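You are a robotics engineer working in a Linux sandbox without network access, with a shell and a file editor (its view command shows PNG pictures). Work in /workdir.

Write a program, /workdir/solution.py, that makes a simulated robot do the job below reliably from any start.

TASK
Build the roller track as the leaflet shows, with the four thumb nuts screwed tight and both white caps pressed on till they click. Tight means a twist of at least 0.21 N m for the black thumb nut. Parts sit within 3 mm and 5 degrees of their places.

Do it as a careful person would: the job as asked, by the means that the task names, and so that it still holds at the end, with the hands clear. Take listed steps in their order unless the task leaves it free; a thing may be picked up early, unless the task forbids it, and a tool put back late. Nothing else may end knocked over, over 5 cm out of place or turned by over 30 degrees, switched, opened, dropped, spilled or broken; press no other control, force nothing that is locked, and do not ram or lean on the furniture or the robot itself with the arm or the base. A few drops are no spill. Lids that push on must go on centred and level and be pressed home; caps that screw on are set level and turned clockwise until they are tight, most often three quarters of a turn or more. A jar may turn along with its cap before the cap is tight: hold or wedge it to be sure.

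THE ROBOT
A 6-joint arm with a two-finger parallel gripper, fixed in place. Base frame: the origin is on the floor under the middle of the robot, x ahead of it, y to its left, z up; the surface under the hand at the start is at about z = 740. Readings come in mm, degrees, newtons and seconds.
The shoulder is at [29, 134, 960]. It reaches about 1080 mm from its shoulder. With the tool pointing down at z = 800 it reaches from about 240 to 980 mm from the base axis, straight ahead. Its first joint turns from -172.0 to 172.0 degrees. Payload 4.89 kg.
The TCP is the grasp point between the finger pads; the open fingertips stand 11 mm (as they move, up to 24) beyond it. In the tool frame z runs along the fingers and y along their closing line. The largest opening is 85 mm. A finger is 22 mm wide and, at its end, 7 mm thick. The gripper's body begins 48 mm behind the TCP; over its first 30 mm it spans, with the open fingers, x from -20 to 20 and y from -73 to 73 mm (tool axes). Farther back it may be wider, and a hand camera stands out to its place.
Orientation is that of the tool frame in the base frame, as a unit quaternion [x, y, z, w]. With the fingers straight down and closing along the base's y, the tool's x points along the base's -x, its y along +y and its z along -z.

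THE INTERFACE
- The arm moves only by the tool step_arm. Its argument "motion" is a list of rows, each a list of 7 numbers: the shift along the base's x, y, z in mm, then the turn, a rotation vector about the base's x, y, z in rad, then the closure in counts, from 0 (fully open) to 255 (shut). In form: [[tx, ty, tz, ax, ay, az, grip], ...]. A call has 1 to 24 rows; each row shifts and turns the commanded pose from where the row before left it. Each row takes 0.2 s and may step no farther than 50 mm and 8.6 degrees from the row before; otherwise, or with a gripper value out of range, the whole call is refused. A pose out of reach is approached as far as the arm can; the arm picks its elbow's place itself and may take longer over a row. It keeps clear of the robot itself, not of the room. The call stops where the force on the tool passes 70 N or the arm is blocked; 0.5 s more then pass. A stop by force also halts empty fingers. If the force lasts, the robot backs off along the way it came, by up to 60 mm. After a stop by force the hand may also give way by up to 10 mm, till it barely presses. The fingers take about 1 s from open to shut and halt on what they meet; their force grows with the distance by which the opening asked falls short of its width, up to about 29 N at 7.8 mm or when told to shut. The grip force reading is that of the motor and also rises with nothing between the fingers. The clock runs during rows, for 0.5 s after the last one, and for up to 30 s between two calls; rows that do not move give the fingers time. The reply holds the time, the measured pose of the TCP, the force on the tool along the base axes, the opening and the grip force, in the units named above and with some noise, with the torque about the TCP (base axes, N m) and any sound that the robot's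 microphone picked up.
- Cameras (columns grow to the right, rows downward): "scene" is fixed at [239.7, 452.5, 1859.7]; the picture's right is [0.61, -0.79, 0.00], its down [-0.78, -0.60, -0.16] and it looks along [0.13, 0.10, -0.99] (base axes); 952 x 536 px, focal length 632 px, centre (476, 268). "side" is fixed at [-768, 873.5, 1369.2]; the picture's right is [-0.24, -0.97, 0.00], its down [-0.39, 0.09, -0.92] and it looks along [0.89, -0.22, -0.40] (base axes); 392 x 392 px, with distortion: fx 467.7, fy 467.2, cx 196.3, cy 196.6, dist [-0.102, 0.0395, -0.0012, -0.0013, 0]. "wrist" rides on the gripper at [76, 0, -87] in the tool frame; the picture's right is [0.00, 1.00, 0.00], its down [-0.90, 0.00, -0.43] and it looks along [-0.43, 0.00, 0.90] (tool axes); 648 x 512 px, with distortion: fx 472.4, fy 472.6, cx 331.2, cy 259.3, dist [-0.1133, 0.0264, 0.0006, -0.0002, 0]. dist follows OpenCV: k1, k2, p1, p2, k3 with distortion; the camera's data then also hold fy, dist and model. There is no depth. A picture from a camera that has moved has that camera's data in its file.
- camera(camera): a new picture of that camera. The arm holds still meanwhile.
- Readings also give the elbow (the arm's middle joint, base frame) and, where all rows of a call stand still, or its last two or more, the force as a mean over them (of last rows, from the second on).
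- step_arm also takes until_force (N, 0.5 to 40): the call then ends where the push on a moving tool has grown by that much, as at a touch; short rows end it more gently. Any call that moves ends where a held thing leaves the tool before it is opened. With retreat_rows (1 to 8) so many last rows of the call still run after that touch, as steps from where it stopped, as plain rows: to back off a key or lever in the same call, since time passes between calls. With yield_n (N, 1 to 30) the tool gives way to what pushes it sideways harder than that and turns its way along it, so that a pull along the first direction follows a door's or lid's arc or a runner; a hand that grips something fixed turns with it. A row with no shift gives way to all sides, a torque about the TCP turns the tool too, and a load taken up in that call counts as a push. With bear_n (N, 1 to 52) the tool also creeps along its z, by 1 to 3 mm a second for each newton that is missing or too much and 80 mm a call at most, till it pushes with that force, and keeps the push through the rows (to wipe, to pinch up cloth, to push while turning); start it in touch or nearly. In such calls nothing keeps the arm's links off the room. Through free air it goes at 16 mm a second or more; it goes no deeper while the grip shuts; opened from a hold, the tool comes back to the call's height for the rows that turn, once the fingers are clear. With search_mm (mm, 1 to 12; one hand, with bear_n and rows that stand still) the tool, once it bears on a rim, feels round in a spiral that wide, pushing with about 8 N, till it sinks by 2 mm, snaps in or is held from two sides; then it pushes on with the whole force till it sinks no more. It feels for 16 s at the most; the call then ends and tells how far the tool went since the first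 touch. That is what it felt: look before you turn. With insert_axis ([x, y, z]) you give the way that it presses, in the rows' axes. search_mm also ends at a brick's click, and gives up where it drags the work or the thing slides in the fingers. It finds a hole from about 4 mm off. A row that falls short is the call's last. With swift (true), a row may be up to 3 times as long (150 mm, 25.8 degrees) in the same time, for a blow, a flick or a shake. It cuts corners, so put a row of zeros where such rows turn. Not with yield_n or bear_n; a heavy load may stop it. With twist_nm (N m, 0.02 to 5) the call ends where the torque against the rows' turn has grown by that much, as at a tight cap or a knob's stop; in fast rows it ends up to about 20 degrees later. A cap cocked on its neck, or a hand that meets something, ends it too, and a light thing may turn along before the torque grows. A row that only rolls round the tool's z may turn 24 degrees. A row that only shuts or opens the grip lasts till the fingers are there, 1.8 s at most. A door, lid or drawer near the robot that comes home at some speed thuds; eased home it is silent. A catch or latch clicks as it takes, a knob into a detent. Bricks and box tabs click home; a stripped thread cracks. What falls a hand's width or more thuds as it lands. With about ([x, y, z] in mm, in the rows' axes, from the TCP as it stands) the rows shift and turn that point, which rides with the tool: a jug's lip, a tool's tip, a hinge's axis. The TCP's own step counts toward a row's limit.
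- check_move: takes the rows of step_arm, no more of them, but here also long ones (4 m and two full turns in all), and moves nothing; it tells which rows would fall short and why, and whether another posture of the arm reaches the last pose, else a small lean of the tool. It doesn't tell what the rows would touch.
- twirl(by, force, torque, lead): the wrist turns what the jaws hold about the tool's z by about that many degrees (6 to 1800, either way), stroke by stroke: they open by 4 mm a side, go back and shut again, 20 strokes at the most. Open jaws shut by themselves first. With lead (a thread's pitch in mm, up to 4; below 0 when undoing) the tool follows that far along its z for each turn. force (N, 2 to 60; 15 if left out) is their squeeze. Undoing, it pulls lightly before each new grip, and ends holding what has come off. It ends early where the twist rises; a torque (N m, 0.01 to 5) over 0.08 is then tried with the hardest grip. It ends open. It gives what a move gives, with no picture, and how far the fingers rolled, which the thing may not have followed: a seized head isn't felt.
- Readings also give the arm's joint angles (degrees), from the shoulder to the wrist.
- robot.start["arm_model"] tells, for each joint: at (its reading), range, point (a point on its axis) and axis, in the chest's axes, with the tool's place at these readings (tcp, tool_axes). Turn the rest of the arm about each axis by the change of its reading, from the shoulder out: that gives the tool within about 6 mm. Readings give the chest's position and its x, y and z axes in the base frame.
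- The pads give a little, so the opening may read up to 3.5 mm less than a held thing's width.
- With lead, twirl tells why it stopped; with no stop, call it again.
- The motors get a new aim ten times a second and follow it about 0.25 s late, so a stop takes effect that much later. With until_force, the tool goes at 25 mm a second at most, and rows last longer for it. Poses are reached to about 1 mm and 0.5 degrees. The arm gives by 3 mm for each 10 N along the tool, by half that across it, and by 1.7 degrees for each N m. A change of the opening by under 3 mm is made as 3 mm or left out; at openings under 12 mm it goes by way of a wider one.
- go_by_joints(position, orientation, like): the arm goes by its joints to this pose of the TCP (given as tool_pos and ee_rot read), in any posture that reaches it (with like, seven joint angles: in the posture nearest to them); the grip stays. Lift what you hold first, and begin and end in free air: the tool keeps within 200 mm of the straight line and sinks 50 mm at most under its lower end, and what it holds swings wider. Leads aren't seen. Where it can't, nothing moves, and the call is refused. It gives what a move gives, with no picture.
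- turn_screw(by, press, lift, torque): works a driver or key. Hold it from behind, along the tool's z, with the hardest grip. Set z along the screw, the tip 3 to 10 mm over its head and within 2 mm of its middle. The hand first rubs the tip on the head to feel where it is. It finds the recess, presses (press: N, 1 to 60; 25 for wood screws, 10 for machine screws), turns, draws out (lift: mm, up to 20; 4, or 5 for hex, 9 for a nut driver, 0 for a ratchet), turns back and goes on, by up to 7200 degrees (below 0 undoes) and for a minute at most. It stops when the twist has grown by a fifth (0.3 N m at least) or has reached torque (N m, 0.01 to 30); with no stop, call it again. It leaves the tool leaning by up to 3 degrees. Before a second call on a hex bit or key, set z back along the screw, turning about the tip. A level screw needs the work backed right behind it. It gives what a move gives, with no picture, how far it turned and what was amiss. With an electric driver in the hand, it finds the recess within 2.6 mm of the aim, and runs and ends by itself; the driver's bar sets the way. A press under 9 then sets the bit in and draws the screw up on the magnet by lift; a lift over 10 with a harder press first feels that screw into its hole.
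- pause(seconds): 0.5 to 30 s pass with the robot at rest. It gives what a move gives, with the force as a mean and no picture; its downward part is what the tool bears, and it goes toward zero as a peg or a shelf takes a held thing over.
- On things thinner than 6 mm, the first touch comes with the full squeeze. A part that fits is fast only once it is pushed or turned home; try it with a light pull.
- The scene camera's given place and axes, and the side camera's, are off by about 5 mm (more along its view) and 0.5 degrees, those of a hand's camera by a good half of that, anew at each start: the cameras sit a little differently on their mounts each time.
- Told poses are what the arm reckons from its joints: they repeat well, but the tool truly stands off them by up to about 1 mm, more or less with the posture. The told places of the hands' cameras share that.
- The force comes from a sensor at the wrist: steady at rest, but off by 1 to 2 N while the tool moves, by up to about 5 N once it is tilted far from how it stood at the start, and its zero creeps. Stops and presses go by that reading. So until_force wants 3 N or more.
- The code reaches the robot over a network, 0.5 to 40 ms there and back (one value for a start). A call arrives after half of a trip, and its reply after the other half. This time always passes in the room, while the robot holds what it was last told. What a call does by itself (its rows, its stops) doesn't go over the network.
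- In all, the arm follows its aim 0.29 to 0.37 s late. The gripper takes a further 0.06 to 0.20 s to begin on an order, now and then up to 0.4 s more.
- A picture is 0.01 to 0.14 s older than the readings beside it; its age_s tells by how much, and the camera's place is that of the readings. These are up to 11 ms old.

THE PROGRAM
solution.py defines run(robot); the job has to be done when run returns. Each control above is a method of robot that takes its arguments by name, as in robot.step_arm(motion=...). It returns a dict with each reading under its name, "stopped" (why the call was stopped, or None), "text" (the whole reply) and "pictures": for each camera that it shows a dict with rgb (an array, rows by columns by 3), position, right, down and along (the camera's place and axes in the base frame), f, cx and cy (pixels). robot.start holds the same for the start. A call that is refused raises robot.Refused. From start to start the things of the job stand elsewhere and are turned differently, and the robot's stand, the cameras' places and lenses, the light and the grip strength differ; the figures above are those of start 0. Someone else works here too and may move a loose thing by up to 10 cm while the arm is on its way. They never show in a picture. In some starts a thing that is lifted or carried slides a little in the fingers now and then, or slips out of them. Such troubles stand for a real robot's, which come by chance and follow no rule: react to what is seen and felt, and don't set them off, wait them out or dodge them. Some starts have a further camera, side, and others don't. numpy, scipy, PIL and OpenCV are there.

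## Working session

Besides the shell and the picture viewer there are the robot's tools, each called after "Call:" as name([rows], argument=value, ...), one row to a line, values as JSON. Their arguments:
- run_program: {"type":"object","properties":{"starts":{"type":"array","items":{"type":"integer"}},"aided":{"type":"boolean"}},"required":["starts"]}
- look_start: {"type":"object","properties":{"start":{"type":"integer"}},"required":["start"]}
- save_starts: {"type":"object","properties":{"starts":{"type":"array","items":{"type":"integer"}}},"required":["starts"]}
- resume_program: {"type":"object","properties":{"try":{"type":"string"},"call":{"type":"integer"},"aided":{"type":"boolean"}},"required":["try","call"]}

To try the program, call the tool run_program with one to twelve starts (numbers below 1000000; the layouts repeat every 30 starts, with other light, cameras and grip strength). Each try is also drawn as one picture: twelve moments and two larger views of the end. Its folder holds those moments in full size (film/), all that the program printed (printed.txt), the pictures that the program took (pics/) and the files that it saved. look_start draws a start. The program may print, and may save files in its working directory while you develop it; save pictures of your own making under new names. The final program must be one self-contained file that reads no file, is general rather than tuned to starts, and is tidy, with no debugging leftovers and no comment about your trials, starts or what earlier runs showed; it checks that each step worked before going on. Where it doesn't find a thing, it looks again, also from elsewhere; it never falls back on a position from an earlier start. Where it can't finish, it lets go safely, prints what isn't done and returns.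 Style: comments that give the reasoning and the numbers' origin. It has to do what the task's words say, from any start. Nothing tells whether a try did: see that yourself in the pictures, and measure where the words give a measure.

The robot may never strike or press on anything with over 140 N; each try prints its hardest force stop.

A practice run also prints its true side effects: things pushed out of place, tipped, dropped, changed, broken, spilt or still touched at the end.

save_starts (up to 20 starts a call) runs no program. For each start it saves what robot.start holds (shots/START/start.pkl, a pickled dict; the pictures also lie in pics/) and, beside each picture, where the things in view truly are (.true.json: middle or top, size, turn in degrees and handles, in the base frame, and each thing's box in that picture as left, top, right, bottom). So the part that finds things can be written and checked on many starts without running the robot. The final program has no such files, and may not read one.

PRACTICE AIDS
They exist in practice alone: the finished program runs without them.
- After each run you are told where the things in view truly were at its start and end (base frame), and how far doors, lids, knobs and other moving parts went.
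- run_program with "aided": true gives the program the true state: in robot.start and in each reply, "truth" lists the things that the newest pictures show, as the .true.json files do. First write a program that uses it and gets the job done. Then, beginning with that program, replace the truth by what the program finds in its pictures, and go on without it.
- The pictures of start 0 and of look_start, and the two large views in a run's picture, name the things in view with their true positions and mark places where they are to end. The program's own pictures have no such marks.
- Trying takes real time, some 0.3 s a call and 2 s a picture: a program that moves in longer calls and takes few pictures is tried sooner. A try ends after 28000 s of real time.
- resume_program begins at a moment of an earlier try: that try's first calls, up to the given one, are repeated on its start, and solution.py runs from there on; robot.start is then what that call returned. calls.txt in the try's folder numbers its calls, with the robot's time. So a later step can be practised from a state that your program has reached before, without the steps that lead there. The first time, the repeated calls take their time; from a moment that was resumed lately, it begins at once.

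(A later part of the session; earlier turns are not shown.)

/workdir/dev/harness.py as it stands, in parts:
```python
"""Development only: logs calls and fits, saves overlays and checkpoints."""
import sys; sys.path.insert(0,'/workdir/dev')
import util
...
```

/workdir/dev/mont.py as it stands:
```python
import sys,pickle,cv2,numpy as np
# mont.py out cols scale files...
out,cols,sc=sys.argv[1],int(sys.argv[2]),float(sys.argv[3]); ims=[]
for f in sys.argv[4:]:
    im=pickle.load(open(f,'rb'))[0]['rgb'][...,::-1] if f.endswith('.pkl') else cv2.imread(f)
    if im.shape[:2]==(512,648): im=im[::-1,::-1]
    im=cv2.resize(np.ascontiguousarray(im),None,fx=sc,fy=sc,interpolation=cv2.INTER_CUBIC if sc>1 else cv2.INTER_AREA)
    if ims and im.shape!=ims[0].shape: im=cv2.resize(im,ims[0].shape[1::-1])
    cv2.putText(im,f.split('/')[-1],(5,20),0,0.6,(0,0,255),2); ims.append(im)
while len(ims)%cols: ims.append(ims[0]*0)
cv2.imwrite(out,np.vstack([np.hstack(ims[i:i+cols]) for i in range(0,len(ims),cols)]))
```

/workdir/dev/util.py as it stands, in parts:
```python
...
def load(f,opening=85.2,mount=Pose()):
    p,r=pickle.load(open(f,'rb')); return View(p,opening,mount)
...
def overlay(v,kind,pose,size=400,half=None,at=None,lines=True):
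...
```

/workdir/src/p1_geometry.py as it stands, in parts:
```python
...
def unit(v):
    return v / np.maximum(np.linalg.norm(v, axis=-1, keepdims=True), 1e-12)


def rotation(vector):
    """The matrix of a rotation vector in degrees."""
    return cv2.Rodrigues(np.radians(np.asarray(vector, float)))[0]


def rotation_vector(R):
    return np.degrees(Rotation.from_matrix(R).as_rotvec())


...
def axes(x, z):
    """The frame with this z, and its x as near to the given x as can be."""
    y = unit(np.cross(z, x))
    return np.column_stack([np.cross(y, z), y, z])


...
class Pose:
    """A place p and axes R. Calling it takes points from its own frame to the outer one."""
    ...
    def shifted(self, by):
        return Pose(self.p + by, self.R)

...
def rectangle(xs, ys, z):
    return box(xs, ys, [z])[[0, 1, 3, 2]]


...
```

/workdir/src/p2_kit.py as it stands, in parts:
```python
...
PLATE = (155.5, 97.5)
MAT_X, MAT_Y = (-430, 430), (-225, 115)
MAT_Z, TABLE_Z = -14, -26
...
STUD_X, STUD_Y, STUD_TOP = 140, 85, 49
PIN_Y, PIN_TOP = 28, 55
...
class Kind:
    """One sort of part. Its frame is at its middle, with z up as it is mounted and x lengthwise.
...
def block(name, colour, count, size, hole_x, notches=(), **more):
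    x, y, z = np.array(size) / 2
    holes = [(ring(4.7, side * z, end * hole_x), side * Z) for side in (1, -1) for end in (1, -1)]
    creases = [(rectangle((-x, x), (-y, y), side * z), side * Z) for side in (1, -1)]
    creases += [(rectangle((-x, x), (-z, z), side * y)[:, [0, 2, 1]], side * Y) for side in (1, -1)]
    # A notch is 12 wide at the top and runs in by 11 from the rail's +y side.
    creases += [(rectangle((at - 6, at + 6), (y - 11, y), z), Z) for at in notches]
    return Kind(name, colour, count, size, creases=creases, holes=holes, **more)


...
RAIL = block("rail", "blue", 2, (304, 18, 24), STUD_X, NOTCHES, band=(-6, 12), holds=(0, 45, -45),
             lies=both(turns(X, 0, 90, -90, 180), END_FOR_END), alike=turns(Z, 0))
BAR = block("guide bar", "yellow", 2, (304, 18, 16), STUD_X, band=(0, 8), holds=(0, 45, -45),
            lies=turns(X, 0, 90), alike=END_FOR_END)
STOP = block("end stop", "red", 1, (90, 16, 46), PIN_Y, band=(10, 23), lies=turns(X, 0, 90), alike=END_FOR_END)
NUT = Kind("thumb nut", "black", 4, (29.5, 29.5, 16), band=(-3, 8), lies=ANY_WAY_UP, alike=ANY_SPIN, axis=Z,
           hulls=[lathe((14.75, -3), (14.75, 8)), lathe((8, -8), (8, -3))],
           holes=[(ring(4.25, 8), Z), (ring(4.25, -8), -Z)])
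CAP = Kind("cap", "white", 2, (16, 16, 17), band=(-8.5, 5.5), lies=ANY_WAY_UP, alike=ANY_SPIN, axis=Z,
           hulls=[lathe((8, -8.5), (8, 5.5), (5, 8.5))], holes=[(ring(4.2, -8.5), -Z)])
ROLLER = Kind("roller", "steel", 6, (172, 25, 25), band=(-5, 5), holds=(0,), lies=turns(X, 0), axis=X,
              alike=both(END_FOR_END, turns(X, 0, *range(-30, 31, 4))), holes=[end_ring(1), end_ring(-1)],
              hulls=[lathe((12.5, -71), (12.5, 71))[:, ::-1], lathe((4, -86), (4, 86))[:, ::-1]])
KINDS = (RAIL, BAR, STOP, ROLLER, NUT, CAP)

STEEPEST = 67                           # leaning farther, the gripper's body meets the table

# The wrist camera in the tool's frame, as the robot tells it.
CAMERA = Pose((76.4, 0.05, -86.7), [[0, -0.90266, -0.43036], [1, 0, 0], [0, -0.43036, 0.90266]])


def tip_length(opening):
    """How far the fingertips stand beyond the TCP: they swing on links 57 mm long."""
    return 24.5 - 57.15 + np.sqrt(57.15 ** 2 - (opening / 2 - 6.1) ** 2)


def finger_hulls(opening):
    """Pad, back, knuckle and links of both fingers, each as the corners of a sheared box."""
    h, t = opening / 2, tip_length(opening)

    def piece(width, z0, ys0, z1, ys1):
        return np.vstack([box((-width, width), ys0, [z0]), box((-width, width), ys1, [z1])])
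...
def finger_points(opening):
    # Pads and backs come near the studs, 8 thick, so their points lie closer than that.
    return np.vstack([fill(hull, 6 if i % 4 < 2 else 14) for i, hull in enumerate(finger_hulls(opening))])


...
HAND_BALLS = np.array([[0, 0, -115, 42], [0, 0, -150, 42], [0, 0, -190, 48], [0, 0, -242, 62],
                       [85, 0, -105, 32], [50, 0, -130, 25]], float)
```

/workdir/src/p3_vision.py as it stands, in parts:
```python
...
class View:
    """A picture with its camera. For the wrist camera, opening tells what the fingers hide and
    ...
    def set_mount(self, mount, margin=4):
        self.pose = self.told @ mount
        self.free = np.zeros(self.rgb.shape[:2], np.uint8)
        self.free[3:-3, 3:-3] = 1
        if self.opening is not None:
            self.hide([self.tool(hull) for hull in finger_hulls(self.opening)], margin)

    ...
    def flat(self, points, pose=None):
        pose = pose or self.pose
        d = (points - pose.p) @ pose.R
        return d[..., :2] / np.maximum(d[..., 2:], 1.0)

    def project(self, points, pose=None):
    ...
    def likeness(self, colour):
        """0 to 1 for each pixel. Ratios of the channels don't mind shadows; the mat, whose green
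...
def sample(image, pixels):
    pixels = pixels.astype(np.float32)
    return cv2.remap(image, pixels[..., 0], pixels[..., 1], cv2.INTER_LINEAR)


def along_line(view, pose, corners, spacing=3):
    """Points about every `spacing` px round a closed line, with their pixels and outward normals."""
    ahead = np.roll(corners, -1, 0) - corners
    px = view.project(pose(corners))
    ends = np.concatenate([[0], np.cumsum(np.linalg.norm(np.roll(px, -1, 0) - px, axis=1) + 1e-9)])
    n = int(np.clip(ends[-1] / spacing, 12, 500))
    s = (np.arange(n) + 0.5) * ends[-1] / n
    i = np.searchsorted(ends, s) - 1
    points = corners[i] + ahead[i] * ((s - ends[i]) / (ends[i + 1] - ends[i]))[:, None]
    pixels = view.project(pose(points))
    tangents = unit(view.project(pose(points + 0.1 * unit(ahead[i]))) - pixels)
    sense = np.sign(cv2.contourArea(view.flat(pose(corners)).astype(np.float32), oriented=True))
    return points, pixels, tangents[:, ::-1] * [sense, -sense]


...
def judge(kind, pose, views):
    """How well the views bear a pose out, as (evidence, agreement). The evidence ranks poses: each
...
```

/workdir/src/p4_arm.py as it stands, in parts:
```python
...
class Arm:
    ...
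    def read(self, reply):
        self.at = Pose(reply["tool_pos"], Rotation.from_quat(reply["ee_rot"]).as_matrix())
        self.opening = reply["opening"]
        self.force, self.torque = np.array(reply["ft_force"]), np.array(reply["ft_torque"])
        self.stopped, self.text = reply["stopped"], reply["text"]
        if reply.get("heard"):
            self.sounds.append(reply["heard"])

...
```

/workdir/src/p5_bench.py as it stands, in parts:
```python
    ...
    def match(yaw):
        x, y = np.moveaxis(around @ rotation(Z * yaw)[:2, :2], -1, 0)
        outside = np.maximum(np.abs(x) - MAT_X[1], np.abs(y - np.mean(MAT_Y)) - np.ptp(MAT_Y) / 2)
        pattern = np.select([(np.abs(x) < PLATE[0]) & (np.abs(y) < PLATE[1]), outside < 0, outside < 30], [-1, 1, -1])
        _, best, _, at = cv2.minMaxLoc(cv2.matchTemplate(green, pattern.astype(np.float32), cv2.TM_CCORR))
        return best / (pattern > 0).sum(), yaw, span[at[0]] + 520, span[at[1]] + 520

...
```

```bash
cd /workdir && cat /tmp/mem.txt; cat > /tmp/errs.py <<'EOF'
import re,glob,numpy as np,collections
E=collections.defaultdict(list)
for s in range(30):
    f=sorted(glob.glob(f'/workdir/runs/0[12][089]_start{s}/log.txt'))[-1]
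    L=open(f).read().split('\n')
    for i,l in enumerate(L):
        m=re.match(r'  fit\[inspect\] (.*?) (\d\.\d\d) \[(.*?)\]',l)
        if m and 'TRUE' in L[i+1]:
            e=np.array(re.search(r'\[(.*?)\]',L[i+1]).group(1).split(),float)
            if m.group(1)=='cap' and np.abs(e).max()>15: e*=0
            E[m.group(1)].append((float(m.group(2)),*e))
            if np.abs(e).max()>2.2 or float(m.group(2))<0.62: print(s,l[:110],L[i+1][22:])
for k,v in E.items():
    v=np.array(v); print(k,len(v),'score min',v[:,0].min(),'med',np.median(v[:,0]),'err mean',v[:,1:].mean(0).round(2),'sd',v[:,1:].std(0).round(2))
EOF
python /tmp/errs.py
```

```text
               total        used        free      shared  buff/cache   available
Mem:            3984        2310        1485          13         412        1674
Swap:              0           0           0
USER       PID %CPU %MEM    VSZ   RSS TTY      STAT START   TIME COMMAND
6   fit[inspect] roller 0.68 [294.22 116.54 -39.7 ] [-0.03  1.9   1.65] d=[ -6.86  34.55 -38.2 ] [-0.03  1.9   1 ) [  8.2 -35.2  40.5] {'yaw': 45.0, 'tilt': 9, 'foot_top_z': [752.0, 780.0]}
11   fit[inspect] guide bar 0.95 [-432.59   22.65   -9.7 ] [ 0.48  0.03 67.4 ] d=[-4.36  2.3  -3.7 ] [ 0.39 -0.23 ) [ 1.5 -3.3  4. ] {'yaw': 22.0, 'tilt': 0, 'foot_top_z': [752.0, 768.0]}
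11   fit[inspect] roller 0.49 [302.27  91.14 -10.45] [-0.    6.69  5.04] d=[ 0.95  8.05 -8.95] [-0.    6.69  5.04 ) [ 0.7 -8.6 10.9] {'yaw': 45.0, 'tilt': 9, 'foot_top_z': [752.0, 780.0]}
12   fit[inspect] guide bar 0.97 [-437.63   -3.83   -9.35] [-3.57 -6.65 60.43] d=[-5.4   2.2  -3.35] [-6.25 -3.58 ) [-0.4 -1.5  2.5] {'yaw': 16.0, 'tilt': 8, 'foot_top_z': [740.0, 778.0]}
15   fit[inspect] cap 0.54 [ 181.69 -154.1    -3.62] [  -2.31  -27.22 -177.56] d=[-0.17 -2.88  1.88] [  -2.31  -2 ) [269.1  32.8 -19.9] {'yaw': 155.0, 'tilt': 0, 'foot_top_z': [752.0, 769.0]}
16   fit[inspect] cap 0.58 [ 182.6  -106.15   -4.95] [ 27.52   0.55 -80.08] d=[ 0.76 -0.73  0.55] [ 27.52   0.55  ) [ 1.2 -0.6 -0.3] {'yaw': -126.0, 'tilt': 0, 'foot_top_z': [752.0, 769.0]}
19   fit[inspect] roller 0.61 [304.73  83.18  -0.35] [-0.   -0.85 -0.49] d=[-0.23  1.61  1.15] [-0.   -0.85 -0.49 ) [ 0.7 -0.5  0.4] {'yaw': 45.0, 'tilt': 9, 'foot_top_z': [752.0, 780.0]}
20   fit[inspect] roller 0.58 [297.45 101.9  -26.11] [-0.02  5.54  3.96] d=[ -3.77  19.25 -24.61] [-0.02  5.54  3 ) [  3.1 -19.   26.8] {'yaw': 45.0, 'tilt': 9, 'foot_top_z': [752.0, 780.0]}
24   fit[inspect] roller 0.58 [297.99 103.66 -28.9 ] [-0.04  6.86  4.95] d=[ -3.29  21.86 -27.4 ] [-0.04  6.86  4 ) [  2.1 -21.2  30. ] {'yaw': 45.0, 'tilt': 9, 'foot_top_z': [752.0, 780.0]}
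25   fit[inspect] guide bar 0.96 [-444.35   19.29  -10.7 ] [ -9.34 -11.64  79.26] d=[-4.83  3.38 -4.7 ] [-13.54   ) [-0.9 -2.3  1.3] {'yaw': 35.0, 'tilt': 15, 'foot_top_z': [740.0, 774.0]}
25   fit[inspect] roller 0.47 [301.83  91.95 -11.38] [-0.02  4.42  3.4 ] d=[ 0.17 10.36 -9.88] [-0.02  4.42  3.4  ) [ 2.3 -9.2 11.7] {'yaw': 45.0, 'tilt': 9, 'foot_top_z': [752.0, 780.0]}
rail 60 score min 0.72 med 0.84 err mean [ 0.03 -0.03 -0.06] sd [0.48 0.6  0.5 ]
guide bar 60 score min 0.73 med 0.915 err mean [-0.18 -0.27  0.39] sd [0.57 0.81 0.89]
end stop 30 score min 0.91 med 0.96 err mean [0.13 0.09 0.04] sd [0.57 0.5  0.38]
roller 60 score min 0.47 med 0.685 err mean [ 0.4  -1.81  2.44] sd [1.27 5.83 7.29]
thumb nut 115 score min 0.71 med 0.83 err mean [-0.   -0.07 -0.11] sd [0.49 0.44 0.41]
cap 60 score min 0.54 med 0.86 err mean [-0.01  0.06 -0.4 ] sd [0.35 0.37 0.49]
```

```bash
cd /workdir && for s in 15 16; do grep -B1 -A2 "fit\[inspect\] cap 0.5" runs/019_start$s/log.txt | cut -c1-150; done; grep -B1 "fit\[inspect\] roller 0.[456]" runs/019_start11/log.txt runs/018_start6/log.txt| cut -c1-150; for s in 018_start0 018_start3 018_start9 019_start10 020_start21; do grep "thumb nut \[" runs/$s/log.txt | grep "^     " | cut -c1-50; echo; done
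```

```text
   #95 t183/223 10  at [ 200.8 -178.6   95. ] F [ 0.7 -0.2 -0.6] T [ 0.04  0.08 -0.02] op 85.2/0 
  fit[inspect] cap 0.54 [ 181.69 -154.1    -3.62] [  -2.31  -27.22 -177.56] d=[-0.17 -2.88  1.88] [  -2.31  -27.22 -177.56]
    TRUE-est (own axes) [269.1  32.8 -19.9] {'yaw': 155.0, 'tilt': 0, 'foot_top_z': [752.0, 769.0]}
INSPECT cap False 90 96 [ 181.69 -154.1    -3.62] [-14.44 -13.31 -93.87]
   #94 t175/218 10  at [ 202.7 -130.8   93.9] F [-0.4  0.1 -0.5] T [-0.03 -0.08  0.  ] op 85.1/0 
  fit[inspect] cap 0.58 [ 182.6  -106.15   -4.95] [ 27.52   0.55 -80.08] d=[ 0.76 -0.73  0.55] [ 27.52   0.55 -80.08]
    TRUE-est (own axes) [ 1.2 -0.6 -0.3] {'yaw': -126.0, 'tilt': 0, 'foot_top_z': [752.0, 769.0]}
INSPECT cap True 89 95 [ 182.6  -106.15   -4.95] [ 11.12 -23.63  49.54]
runs/019_start11/log.txt-   #57 t114/186 5  at [326.9  59.7  91.6] F [ 0.2  0.  -0. ] T [-0.08 -0.07 -0.03] op 85.3/0 
runs/019_start11/log.txt:  fit[inspect] roller 0.49 [302.27  91.14 -10.45] [-0.    6.69  5.04] d=[ 0.95  8.05 -8.95] [-0.    6.69  5.04]
--
runs/018_start6/log.txt-   #54 t106/167 5  at [323.3  46.8  90. ] F [ 0.6 -0.8 -0.2] T [0.12 0.01 0.02] op 85.2/0 
runs/018_start6/log.txt:  fit[inspect] roller 0.68 [294.22 116.54 -39.7 ] [-0.03  1.9   1.65] d=[ -6.86  34.55 -38.2 ] [-0.03  1.9   1.65]
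       thumb nut [   5.85 -185.25   -5.05] [ 2.19 
       thumb nut [-146.15 -217.15   -5.32] [0.65 0
       thumb nut [ -81.08 -161.25   -5.27] [ 0.49 
     ? thumb nut [ -58.43 -247.57   -9.  ] [-0.89 
     ? thumb nut [247.77  86.18  -3.82] [-1.98 -0.
     ? thumb nut [242.94  33.51  -6.38] [-1.62  0.

       thumb nut [ -74.76 -223.18   -5.09] [-0.4  
       thumb nut [ -17.95 -187.35   -5.24] [ 0.45 
       thumb nut [-157.78 -189.31   -5.1 ] [-1.13 
     ? thumb nut [ 135.85 -244.99  -10.87] [-1.2  
     ? thumb nut [376.   -76.38  -5.49] [-0.01 -0.
     ? thumb nut [369.28  87.98  -5.13] [-3.39 -1.

       thumb nut [ -12.99 -146.18   -5.27] [2.51 1
       thumb nut [-123.89 -152.18   -5.04] [ 1.03 
       thumb nut [   9.09 -237.29  -12.08] [ 1.12 
     ? thumb nut [ -16.65 -235.37  -19.54] [ 0.24 
     ? thumb nut [246.09 -24.58  -0.04] [-0.32  0.
     ? thumb nut [370.88  33.64  -5.52] [-0.31 -0.

       thumb nut [ -10.14 -237.02  -14.78] [ 4.69 
       thumb nut [-103.89 -146.23   -4.78] [ 1.42 
       thumb nut [-149.8  -140.26   -4.81] [ 0.52 
     ? thumb nut [-143.23 -244.85  -10.15] [-1.58 
     ? thumb nut [367.15  33.97  -3.73] [ 0.91 -0.
     ? thumb nut [ 370.21 -132.27   -6.76] [0.9  0

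       thumb nut [   4.   -216.2    -5.56] [-0.15 
       thumb nut [-168.89 -165.27   -5.05] [ 0.24 
       thumb nut [  34.94 -154.13   -5.39] [2.78 1
     ? thumb nut [-112.47 -244.3   -10.07] [-0.85 
     ? thumb nut [378.19  32.46  -4.08] [-1.   -0.
     ? thumb nut [243.36 -24.9   -1.19] [-3.27  0.
```

```bash
cd /workdir && python dev/mont.py /tmp/m.png 1 0.8 runs/019_start15/fits/0096_inspect.jpg runs/019_start16/fits/0095_inspect.jpg $(ls runs/019_start11/fits/0058*) 
```

```text
(no output)
```

View /tmp/m.png

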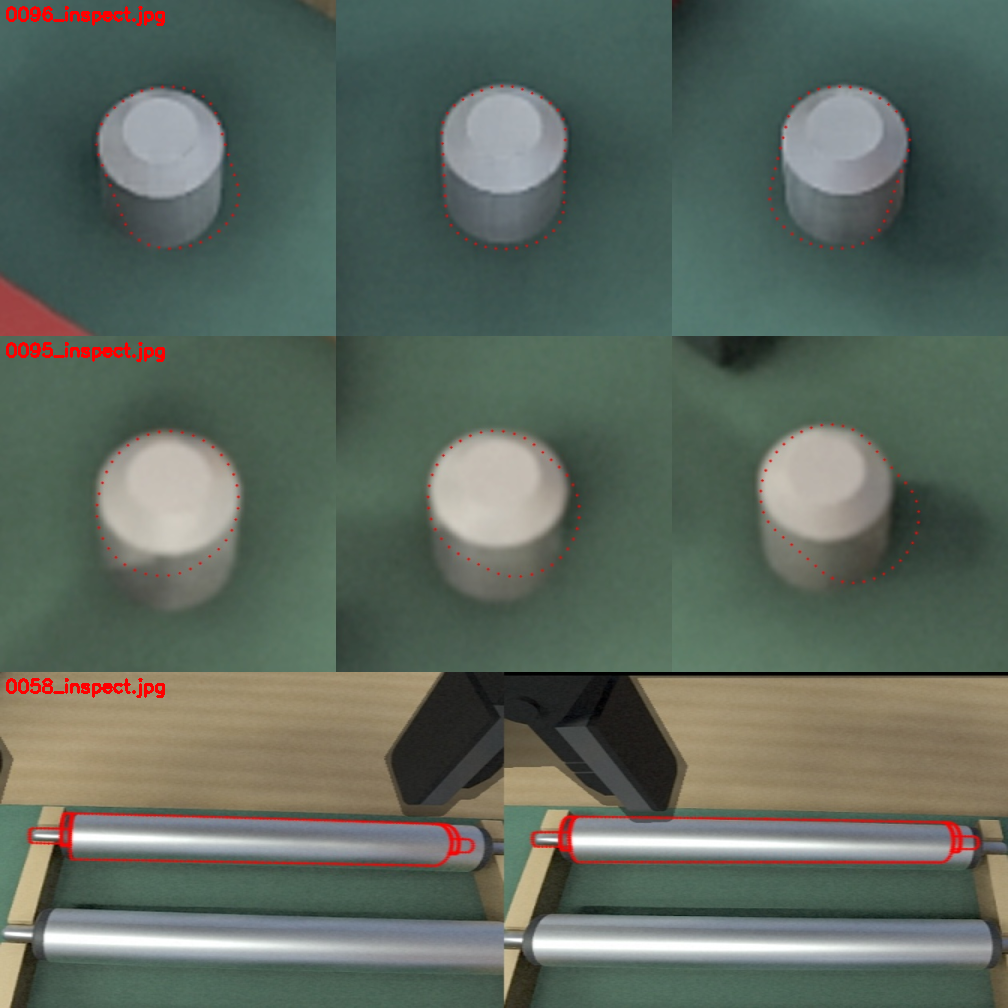

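```bash
cd /workdir && ls runs/017_start3/fits | tr '\n' ' '; python dev/mont.py /tmp/m.png 1 1.2 runs/017_start3/fits/0085_inspect.jpg runs/017_start3/fits/0109_inspect.jpg
```

```text
0032_inspect.jpg 0041_check_hold.jpg 0043_check_hold.jpg 0053_inspect.jpg 0065_inspect.jpg 0074_check_hold.jpg 0085_inspect.jpg 0094_check_hold.jpg 0097_check_hold.jpg 0109_inspect.jpg 0118_check_hold.jpg 0120_check_hold.jpg 0132_inspect.jpg 0141_check_hold.jpg 0143_check_hold.jpg 
```

View /tmp/m.png

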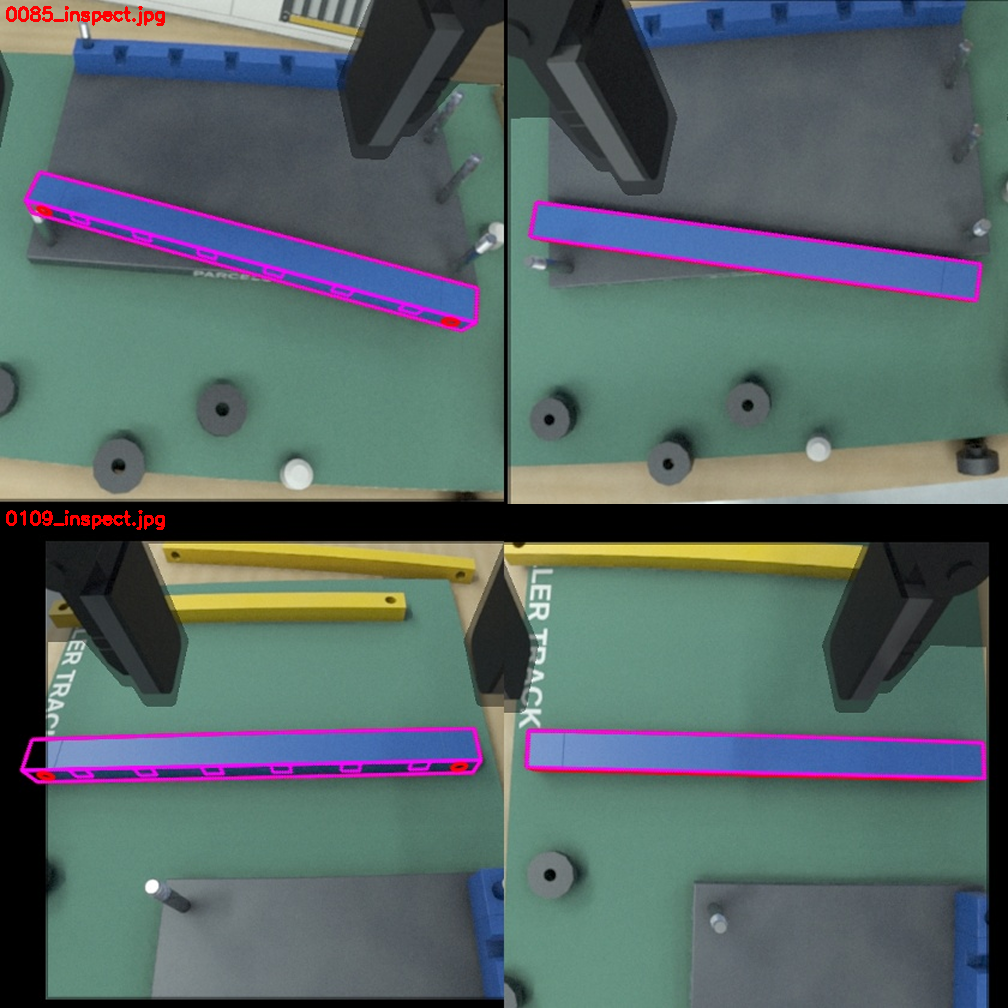

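```bash
cd /workdir && cat >> dev/util.py <<'EOF'
def pic(run,n,opening=85.2,mount=Pose()):
    f=f'/workdir/runs/{run}/pics/{n:03d}_wrist'; p=json.load(open(f+'.json')); p['rgb']=cv2.imread(f+'.png')[...,::-1]; return View(p,opening,mount)
def cp(run,name): return pickle.load(open(f'/workdir/runs/{run}/cp_{name}.pk','rb'))
def run_of(s): return f'{18+s//10:03d}_start{s}'
EOF
cat > /tmp/t.py <<'EOF'
import sys; sys.path.insert(0,'/workdir/dev')
from util import *
d=cp('017_start3','0'); plate=Pose(*d['plate']); mount=Pose(*d['mount'])
ims=[]
for n in (83,85):
    v=pic('017_start3',n,mount=mount)
    pose=plate@Pose((0,85,12),rotation(Z*180))
    pose=fit(RAIL,pose,[pic('017_start3',k,mount=mount) for k in (83,85)],(2,2,2,1,1,1),(4,3,2))
    # rectify the +y face and top
    for face in 'yz':
        xs=np.arange(10,130,0.125)
        if face=='y': G=np.dstack([*np.meshgrid(xs,[9]*240)[:2],np.repeat(np.arange(15,-15,-0.125)[:,None],len(xs),1)])
        else: G=np.dstack([*np.meshgrid(xs,np.arange(-12,12,0.125)),np.full((192,len(xs)),12)])
        im=(255*(sample(v.rgb,v.project(pose(G)))[...,::-1]/160).clip(0,1)**0.7).astype(np.uint8)
        for x in (67.5-6,67.5+6): im[::6,int((x-10)*8)]=(0,0,255)
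        if face=='y':
            for z in (12,6,0): im[int((15-z)*8),::8]=(0,255,255)
        ims.append(im)
cv2.imwrite('/tmp/m.png',np.vstack(ims))
EOF
python /tmp/t.py
```

```text
Traceback (most recent call last):
  File "/tmp/t.py", line 8, in <module>
    pose=fit(RAIL,pose,[pic('017_start3',k,mount=mount) for k in (83,85)],(2,2,2,1,1,1),(4,3,2))
                        ~~~^^^^^^^^^^^^^^^^^^^^^^^^^^^^
  File "/workdir/dev/util.py", line 25, in pic
    f=f'/workdir/runs/{run}/pics/{n:03d}_wrist'; p=json.load(open(f+'.json')); p['rgb']=cv2.imread(f+'.png')[...,::-1]; return View(p,opening,mount)
                                                             ~~~~^^^^^^^^^^^
FileNotFoundError: [Errno 2] No such file or directory: '/workdir/runs/017_start3/pics/085_wrist.json'
```

View /tmp/m.png

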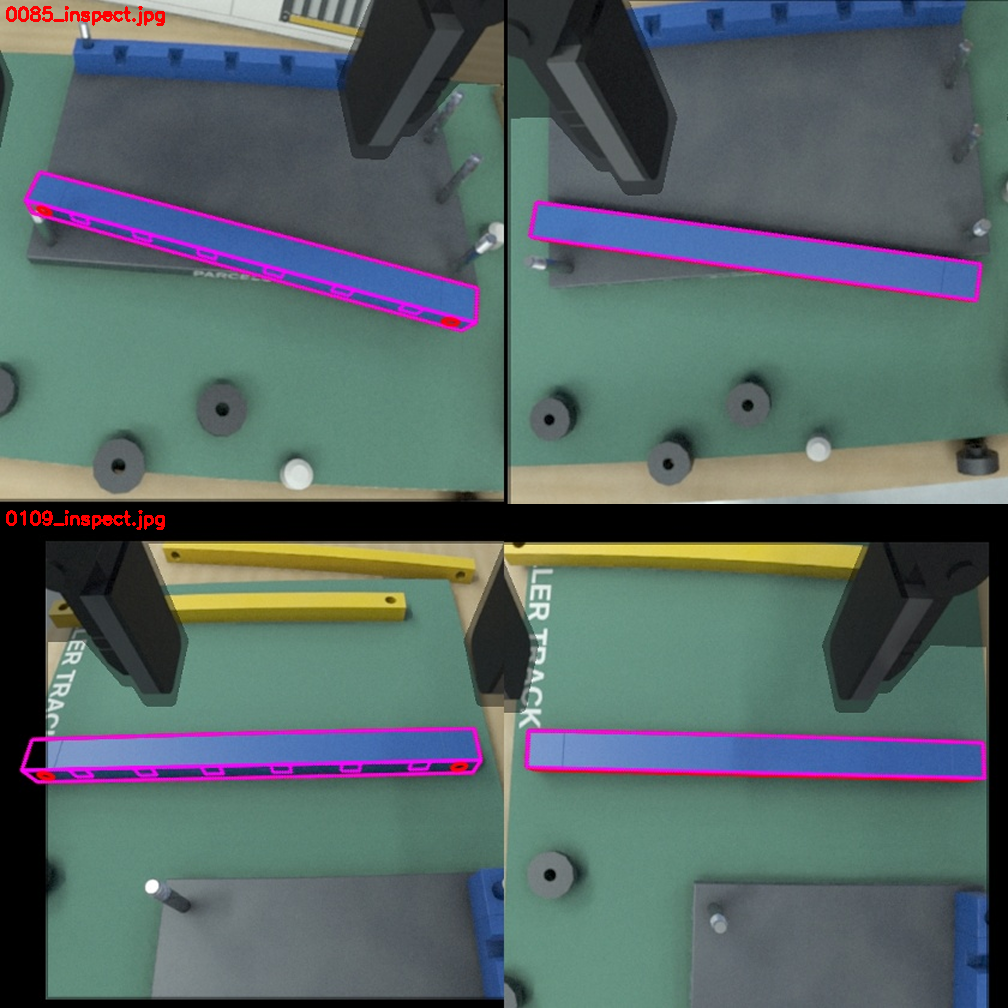

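```bash
cd /workdir && ls runs/017_start3/pics | grep wrist.png | cut -c1-3 | tr '\n' ' '; echo; ls runs/018_start3/pics | grep wrist.png | cut -c1-3 | tr '\n' ' '; grep INSPECT runs/018_start3/log.txt | cut -c1-40
```

```text
000 002 005 007 009 012 014 017 019 022 024 027 037 040 043 051 054 064 066 069 074 076 078 081 083 092 094 102 105 107 115 119 130 132 135 142 145 156 158 160 168 170 
000 002 005 007 009 012 014 017 019 022 024 027 037 040 042 045 047 050 052 055 059 061 064 066 068 071 073 076 078 080 083 085 087 090 092 094 097 099 101 104 106 108 INSPECT rail True 27 32 [-275.37  -55.02
INSPECT rail True 32 36 [-220.15  -54.94
INSPECT guide bar True 36 40 [-375.26  -
INSPECT guide bar True 40 44 [-467.05   
INSPECT end stop True 44 51 [ 183.68 -16
INSPECT roller True 51 55 [ 304.63 -191.
INSPECT roller True 55 59 [304.91  83.61
INSPECT thumb nut True 59 65 [ -75.03 -2
INSPECT thumb nut True 65 71 [ -17.86 -1
INSPECT thumb nut True 71 77 [-157.94 -1
INSPECT cap True 77 83 [  26.97 -220.33 
INSPECT cap True 83 89 [180.7  -52.2   -
```

```bash
cd /workdir && python - <<'EOF'
import re
s=open('dev/util.py').read()
s=s.replace("""    f=f'/workdir/runs/{run}/pics/{n:03d}_wrist'; p""","""    f=sorted(glob.glob(f'/workdir/runs/{run}/pics/*_wrist.json'))[n][:-5]; p""")
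open('dev/util.py','w').write(s)
EOF
grep -c camera runs/018_start3/calls.txt runs/017_start3/calls.txt; sed -i 's/(83,85)/(22,23)/g' /tmp/t.py; grep camera runs/017_start3/calls.txt | cut -d' ' -f1 | tr '\n' ' '
```

```text
runs/018_start3/calls.txt:41
runs/017_start3/calls.txt:41
2 4 6 8 10 12 14 16 18 20 22 30 32 34 41 43 51 53 55 59 61 63 65 67 74 76 83 85 87 94 97 107 109 111 118 120 130 132 134 141 143 
```

```bash
cd /workdir && python - <<'EOF'
s=open('dev/util.py').read()
s=s.replace("""glob.glob(f'/workdir/runs/{run}/pics/*_wrist.json'))[n][:-5]""","""glob.glob(f'/workdir/runs/{run}/pics/*_wrist.json'))[1+shots(run).index(n)][:-5]""")
s+="""def shots(run): return [int(l.split()[0]) for l in open(f'/workdir/runs/{run}/calls.txt') if 'camera' in l]
"""
open('dev/util.py','w').write(s)
EOF
sed -i 's/(22,23)/(83,85)/g' /tmp/t.py; python /tmp/t.py
```

```text
(no output)
```

View /tmp/m.png

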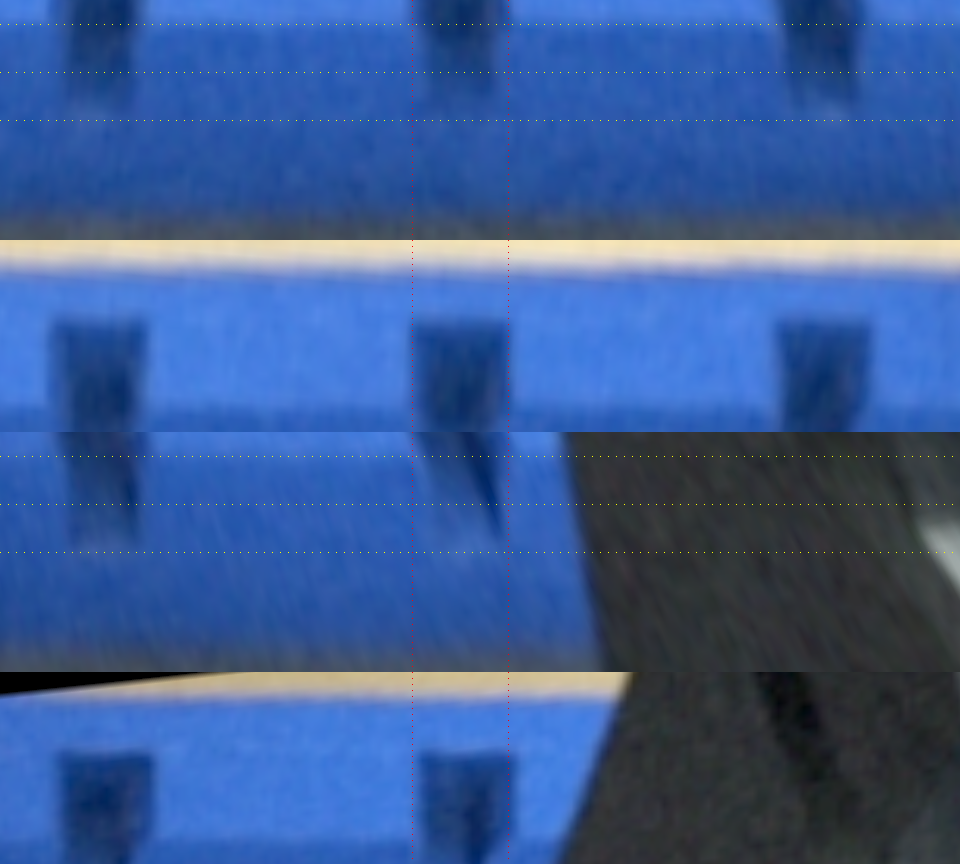

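```bash
cd /workdir && cat > /tmp/t.py <<'EOF'
import sys; sys.path.insert(0,'/workdir/dev')
from util import *
d=cp('017_start9','survey'); plate=Pose(*d['plate']); mount=Pose(*d['mount'])
v=pic('017_start9',34,mount=mount)
pose=plate@Pose((-220.31,-55.01,-1.8),rotation([0.2,0.23,90.01]))
p2=fit(RAIL,pose,[v],(1,)*6,(4,3,2)); print(judge(RAIL,pose,[v]),judge(RAIL,p2,[v]),(pose.inv()@p2).p)
a=overlay(v,RAIL,p2,500,half=300,at=np.zeros(3))
b=cv2.cvtColor((cv2.resize(v.likeness('blue'),(633,500))*255).astype(np.uint8),cv2.COLOR_GRAY2BGR)
cv2.imwrite('/tmp/m.png',np.hstack([a,b]))
EOF
python /tmp/t.py
```

```text
(np.float64(-311.20000000000005), np.float64(0.0)) (np.float64(-311.20000000000005), np.float64(0.0)) [0. 0. 0.]
```

View /tmp/m.png

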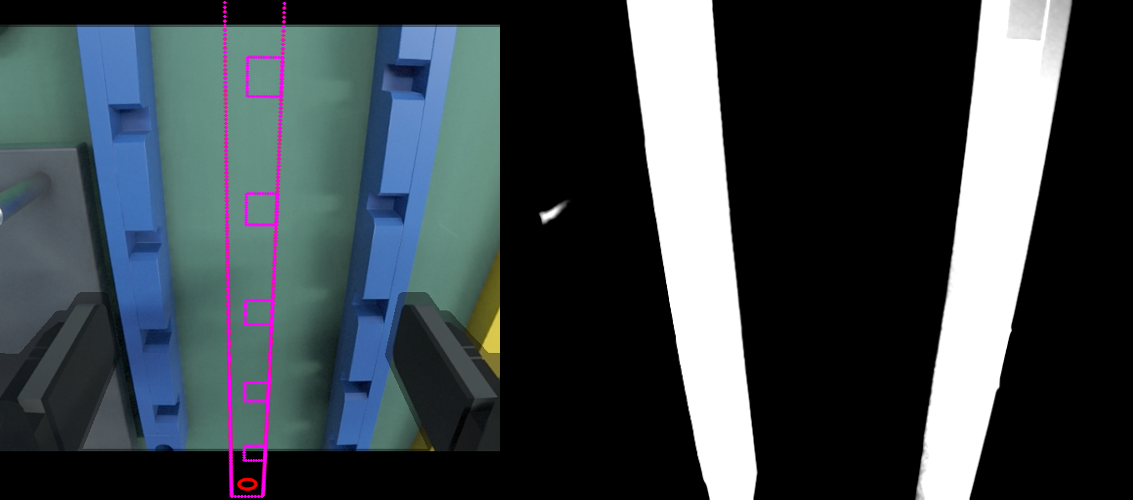

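```bash
cd /workdir && cp -r src /tmp/src_old && python - <<'EOF'
def sub(f,a,b,n=1):
    s=open(f).read(); assert s.count(a)>=1,(f,a); assert n!=1 or s.count(a)==1,(f,a,s.count(a)); open(f,'w').write(s.replace(a,b))
f='src/p2_kit.py'
sub(f,"""    # A notch is 12 wide at the top and runs in by 11 from the rail's +y side.
    creases += [(rectangle((at - 6, at + 6), (y - 11, y), z), Z) for at in notches]
""","""    # A notch runs in by 11 from the rail's +y side. It is 12 wide at the top and 8.6 below, and 12 deep.
    for at, side in itertools.product(notches, (1, -1)):
        creases += [(box([at + 6 * side], (y - 10, y - 3), [z]), Z), (box([at + 4.3 * side], [y], (z - 3, z - 10)), Y)]
""")
sub(f,"""KINDS = (RAIL, BAR, STOP, ROLLER, NUT, CAP)
""","""KINDS = (RAIL, BAR, STOP, ROLLER, NUT, CAP)
BASE = Kind("base plate", "black", 1, (2 * PLATE[0], 2 * PLATE[1], -MAT_Z), band=None, lies=None, alike=None,
            hulls=[box((-PLATE[0], PLATE[0]), (-PLATE[1], PLATE[1]), (MAT_Z, 0))])


def solids(*spans):
    \"\"\"(middle, half sizes) of boxes that are given by their ranges in x, y and z.\"\"\"
    return [(Pose(np.mean(span, 1)), np.ptp(span, axis=1) / 2) for span in spans]


# The table, the mat and the cradle's two wooden sides stay put; the plate, with its posts, can slide.
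FURNITURE = solids(((-900, 900), (MAT_Y[0] - 40, 600), (TABLE_Z - 80, TABLE_Z)), (MAT_X, MAT_Y, (-60, MAT_Z)),
                   *[((x - 4, x + 4), (-210, 100), (MAT_Z, 5)) for x in (225, 385)])
POSTS = [(x * STUD_X, y * STUD_Y, STUD_TOP) for x in (1, -1) for y in (1, -1)]
POSTS += [(STUD_X, y * PIN_Y, PIN_TOP) for y in (1, -1)]
FITTINGS = solids(((-PLATE[0], PLATE[0]), (-PLATE[1], PLATE[1]), (-60, 0)),
                  *[((x - 4, x + 4), (y - 4, y + 4), (0, top)) for x, y, top in POSTS])
""")
sub(f,'CAP = Kind("cap", "white",','CAP = Kind("cap", "white",')
f='src/p3_vision.py'
sub(f,"sense = np.sign(cv2.contourArea(view.flat(pose(corners)).astype(np.float32), oriented=True))","sense = 1 if cv2.contourArea(view.flat(pose(corners)).astype(np.float32), oriented=True) > 0 else -1")
sub(f,"""        self.pose = self.told @ mount
""","""        self.pose = self.told @ mount
""")
EOF
cat > src/p4_arm.py <<'EOF'


# ---------------------------------------------------------------------------------------------
# The arm
# ---------------------------------------------------------------------------------------------

class Trouble(Exception):
    """A step did not go as it should."""


class Arm:
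    """Moves, and what the arm can reach.

    The arm misses its commanded pose by up to 2 mm: steadily within one place, but with 0.3 mm of
    scatter from move to move. So `aim`, the pose that the commands lead to, is carried along from
    row to row, and mended by the mean of the misses since the last long move."""

    # From arm_model: the wrist's middle lies 242 behind the TCP and 134 beside the plane of the
    # arm, a link of 100 joins it to the forearm, and upper arm and forearm span 817 when straight.
    HAND, SIDE, LINK = 242, 134, 100
    STRETCH = (260, 810)
    ROLL = 160                          # the last joint turns 175 either way

    def __init__(self, robot):
        self.robot = robot
        self.hub = np.add(robot.start["chest position"], robot.start["arm_model"]["point"][0])
        self.closure, self.sounds = 0, []
        self.read(robot.start)
        self.aim, self.readings = self.at, 1

    def read(self, reply):
        self.at = Pose(reply["tool_pos"], Rotation.from_quat(reply["ee_rot"]).as_matrix())
        self.opening = reply["opening"]
        self.force, self.torque = np.array(reply["ft_force"]), np.array(reply["ft_torque"])
        self.stopped, self.short = reply["stopped"], "out of reach" in reply["text"]
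        if reply.get("heard"):
            self.sounds.append(reply["heard"])

    def wrist(self, p, z):
        """The wrist link's direction, the forearm's end and the arm's stretch for a TCP at p along z."""
        w = p - self.HAND * z - self.hub
        heading = np.arctan2(w[1], w[0]) - np.arcsin(min(1, self.SIDE / np.hypot(w[0], w[1])))
        side = np.array([-np.sin(heading), np.cos(heading), 0])
        link = unit(cross(side, z))
        end = w + self.LINK * link - self.SIDE * side
        return link, self.hub + end, np.linalg.norm(end)

    def roll(self, pose):
        link = self.wrist(pose.p, pose.R[:, 2])[0]
        return np.degrees(np.arctan2(-link @ pose.R[:, 1], link @ pose.R[:, 0]))

    def with_roll(self, p, z, roll):
        return Pose(p, rotation(z * roll) @ axes(self.wrist(p, z)[0], z))

    def reaches(self, pose):
        stretch = self.wrist(pose.p, pose.R[:, 2])[2]
        return self.STRETCH[0] < stretch < self.STRETCH[1] and abs(self.roll(pose)) < self.ROLL

    def balls(self, pose, opening):
        """Middles and radii of points and balls that cover the hand and the wrist's joints."""
        link, end, _ = self.wrist(pose.p, pose.R[:, 2])
        fingers = finger_points(round(opening))
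        joint = pose.p - self.HAND * pose.R[:, 2] + self.LINK * link
        return (np.vstack([pose(fingers), pose(HAND_BALLS[:, :3]), joint, end]),
                np.concatenate([np.zeros(len(fingers)), HAND_BALLS[:, 3], [62, 62]]))

    def send(self, rows, **options):
        """Runs rows, 24 to a call, till they end or the arm stops."""
        for i in range(0, len(rows), 24):
            motion = [[*map(float, row), self.closure] for row in rows[i:i + 24]]
            try:
                self.read(self.robot.step_arm(motion=motion, **options))
            except self.robot.Refused as refusal:
                raise Trouble(f"a move was refused: {refusal}") from None
            if self.stopped or self.short:
                self.aim = self.at
                if "left the tool" in (self.stopped or ""):
                    raise Trouble("the part has slipped out of the fingers")
                return
            for row in rows[i:i + 24]:
                self.aim = Pose(self.aim.p + row[:3], rotation(np.degrees(row[3:])) @ self.aim.R)

    def rows(self, poses, step, turn=8.5):
        rows, last = [], self.aim
        for pose in poses:
            shift, twist = pose.p - last.p, rotation_vector(pose.R @ last.R.T)
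            n = int(max(np.linalg.norm(shift) / step, np.linalg.norm(twist) / turn)) + 1
            rows += [np.concatenate([shift, np.radians(twist)]) / n] * n
            last = pose
        return rows

    def mend(self):
        self.readings += 1
        self.aim = self.aim.shifted((self.at.p - self.aim.p) / self.readings)

    def move(self, *poses, step=45):
        """Through free air. The last row stands still, as the arm follows its aim 0.35 s late."""
        rows = self.rows(poses, step)
        self.send(rows + [np.zeros(6)])
        if np.linalg.norm(self.at.p - poses[-1].p) > 8:
            raise Trouble(f"the arm fell short: {self.stopped or 'out of reach'}")
        if np.linalg.norm(np.abs(rows).sum(0) * [1, 1, 1, 600, 600, 600]) > 70:
            self.aim, self.readings = self.at, 0
        self.mend()

    def feel(self, pose, force, step=3):
        """Straight towards a pose till the push has grown by `force`. Tells whether it has."""
        start = self.aim
        self.send(self.rows([pose], step), until_force=force)
        if self.stopped:                # the commanded pose stays on the line, as far along as the tool got
            way = unit(pose.p - start.p)
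            self.aim = pose.shifted(way * (way @ (self.at.p - pose.p)))
        return bool(self.stopped)

    def bear(self, force, search=None):
        """Presses straight down, feeling round in a spiral of that width if it is given."""
        options = {"search_mm": search} if search else {}
        self.send([np.zeros(6)] * 3, bear_n=force, insert_axis=[0, 0, -1], **options)
        self.aim = self.at

    def rest(self):
        """Stands still, which gives the force as a mean."""
        self.send([np.zeros(6)] * 2)

    def grip(self, opening):
        """The opening falls evenly from 85 at count 0; asking for 0 gives the firmest hold."""
        closure = int(round(255 * (1 - opening / 85)))
        if closure != self.closure:
            self.closure = closure
            self.rest()

    def picture(self, mount):
        reply = self.robot.camera(camera="wrist")
        view = View(reply["pictures"]["wrist"], self.opening, mount)
        self.at = view.tool             # the picture's axes have one more digit than ee_rot
        self.aim = Pose(self.aim.p, self.at.R)
        return view
EOF
python - <<'EOF'
import pickle
d=pickle.load(open('/workdir/runs/018_start3/cp_all.pk','rb'))
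print({k:v for k,v in d['last'].items() if k not in('truth','text')}); print(d['last']['text'])
EOF
```

```text
{'stopped': None, 'clock': 162.6, 'tool_pos': [656.5, 375.1, 859.1], 'ee_rot': [-0.635, 0.773, 0.001, -0.001], 'ft_force': [-0.5, -0.2, 0.1], 'mean force': [-0.28, -0.26, -0.01], 'ft_torque': [0.02, -0.05, 0.01], 'opening': 85.2, 'grip_force': 0.1, 'joint angles': [21.2, 36.8, 0.0, 83.7, 120.3, 89.9, -57.6], 'elbow': [295.2, 98.0, 1300.0], "joints allow a turn about the tool's z of": [230.0, -110.0], 'chest position': [-0.2, -0.0, 960.0], 'chest axes': [[1.0, 0.0, 0.0], [0.0, 1.0, 0.0], [0.0, 0.0, 1.0]]}
clock: 162.6
tool_pos: [656.5, 375.1, 859.1]
ee_rot: [-0.635, 0.773, 0.001, -0.001]
ft_force: [-0.5, -0.2, 0.1]
mean force: [-0.28, -0.26, -0.01]
ft_torque: [0.02, -0.05, 0.01]
opening: 85.2
grip_force: 0.1
joint angles: [21.2, 36.8, 0.0, 83.7, 120.3, 89.9, -57.6]
elbow: [295.2, 98.0, 1300.0]
joints allow a turn about the tool's z of: [230.0, -110.0]
chest position: [-0.2, -0.0, 960.0]
chest axes: [[1.0, 0.0, 0.0], [0.0, 1.0, 0.0], [0.0, 0.0, 1.0]]
```

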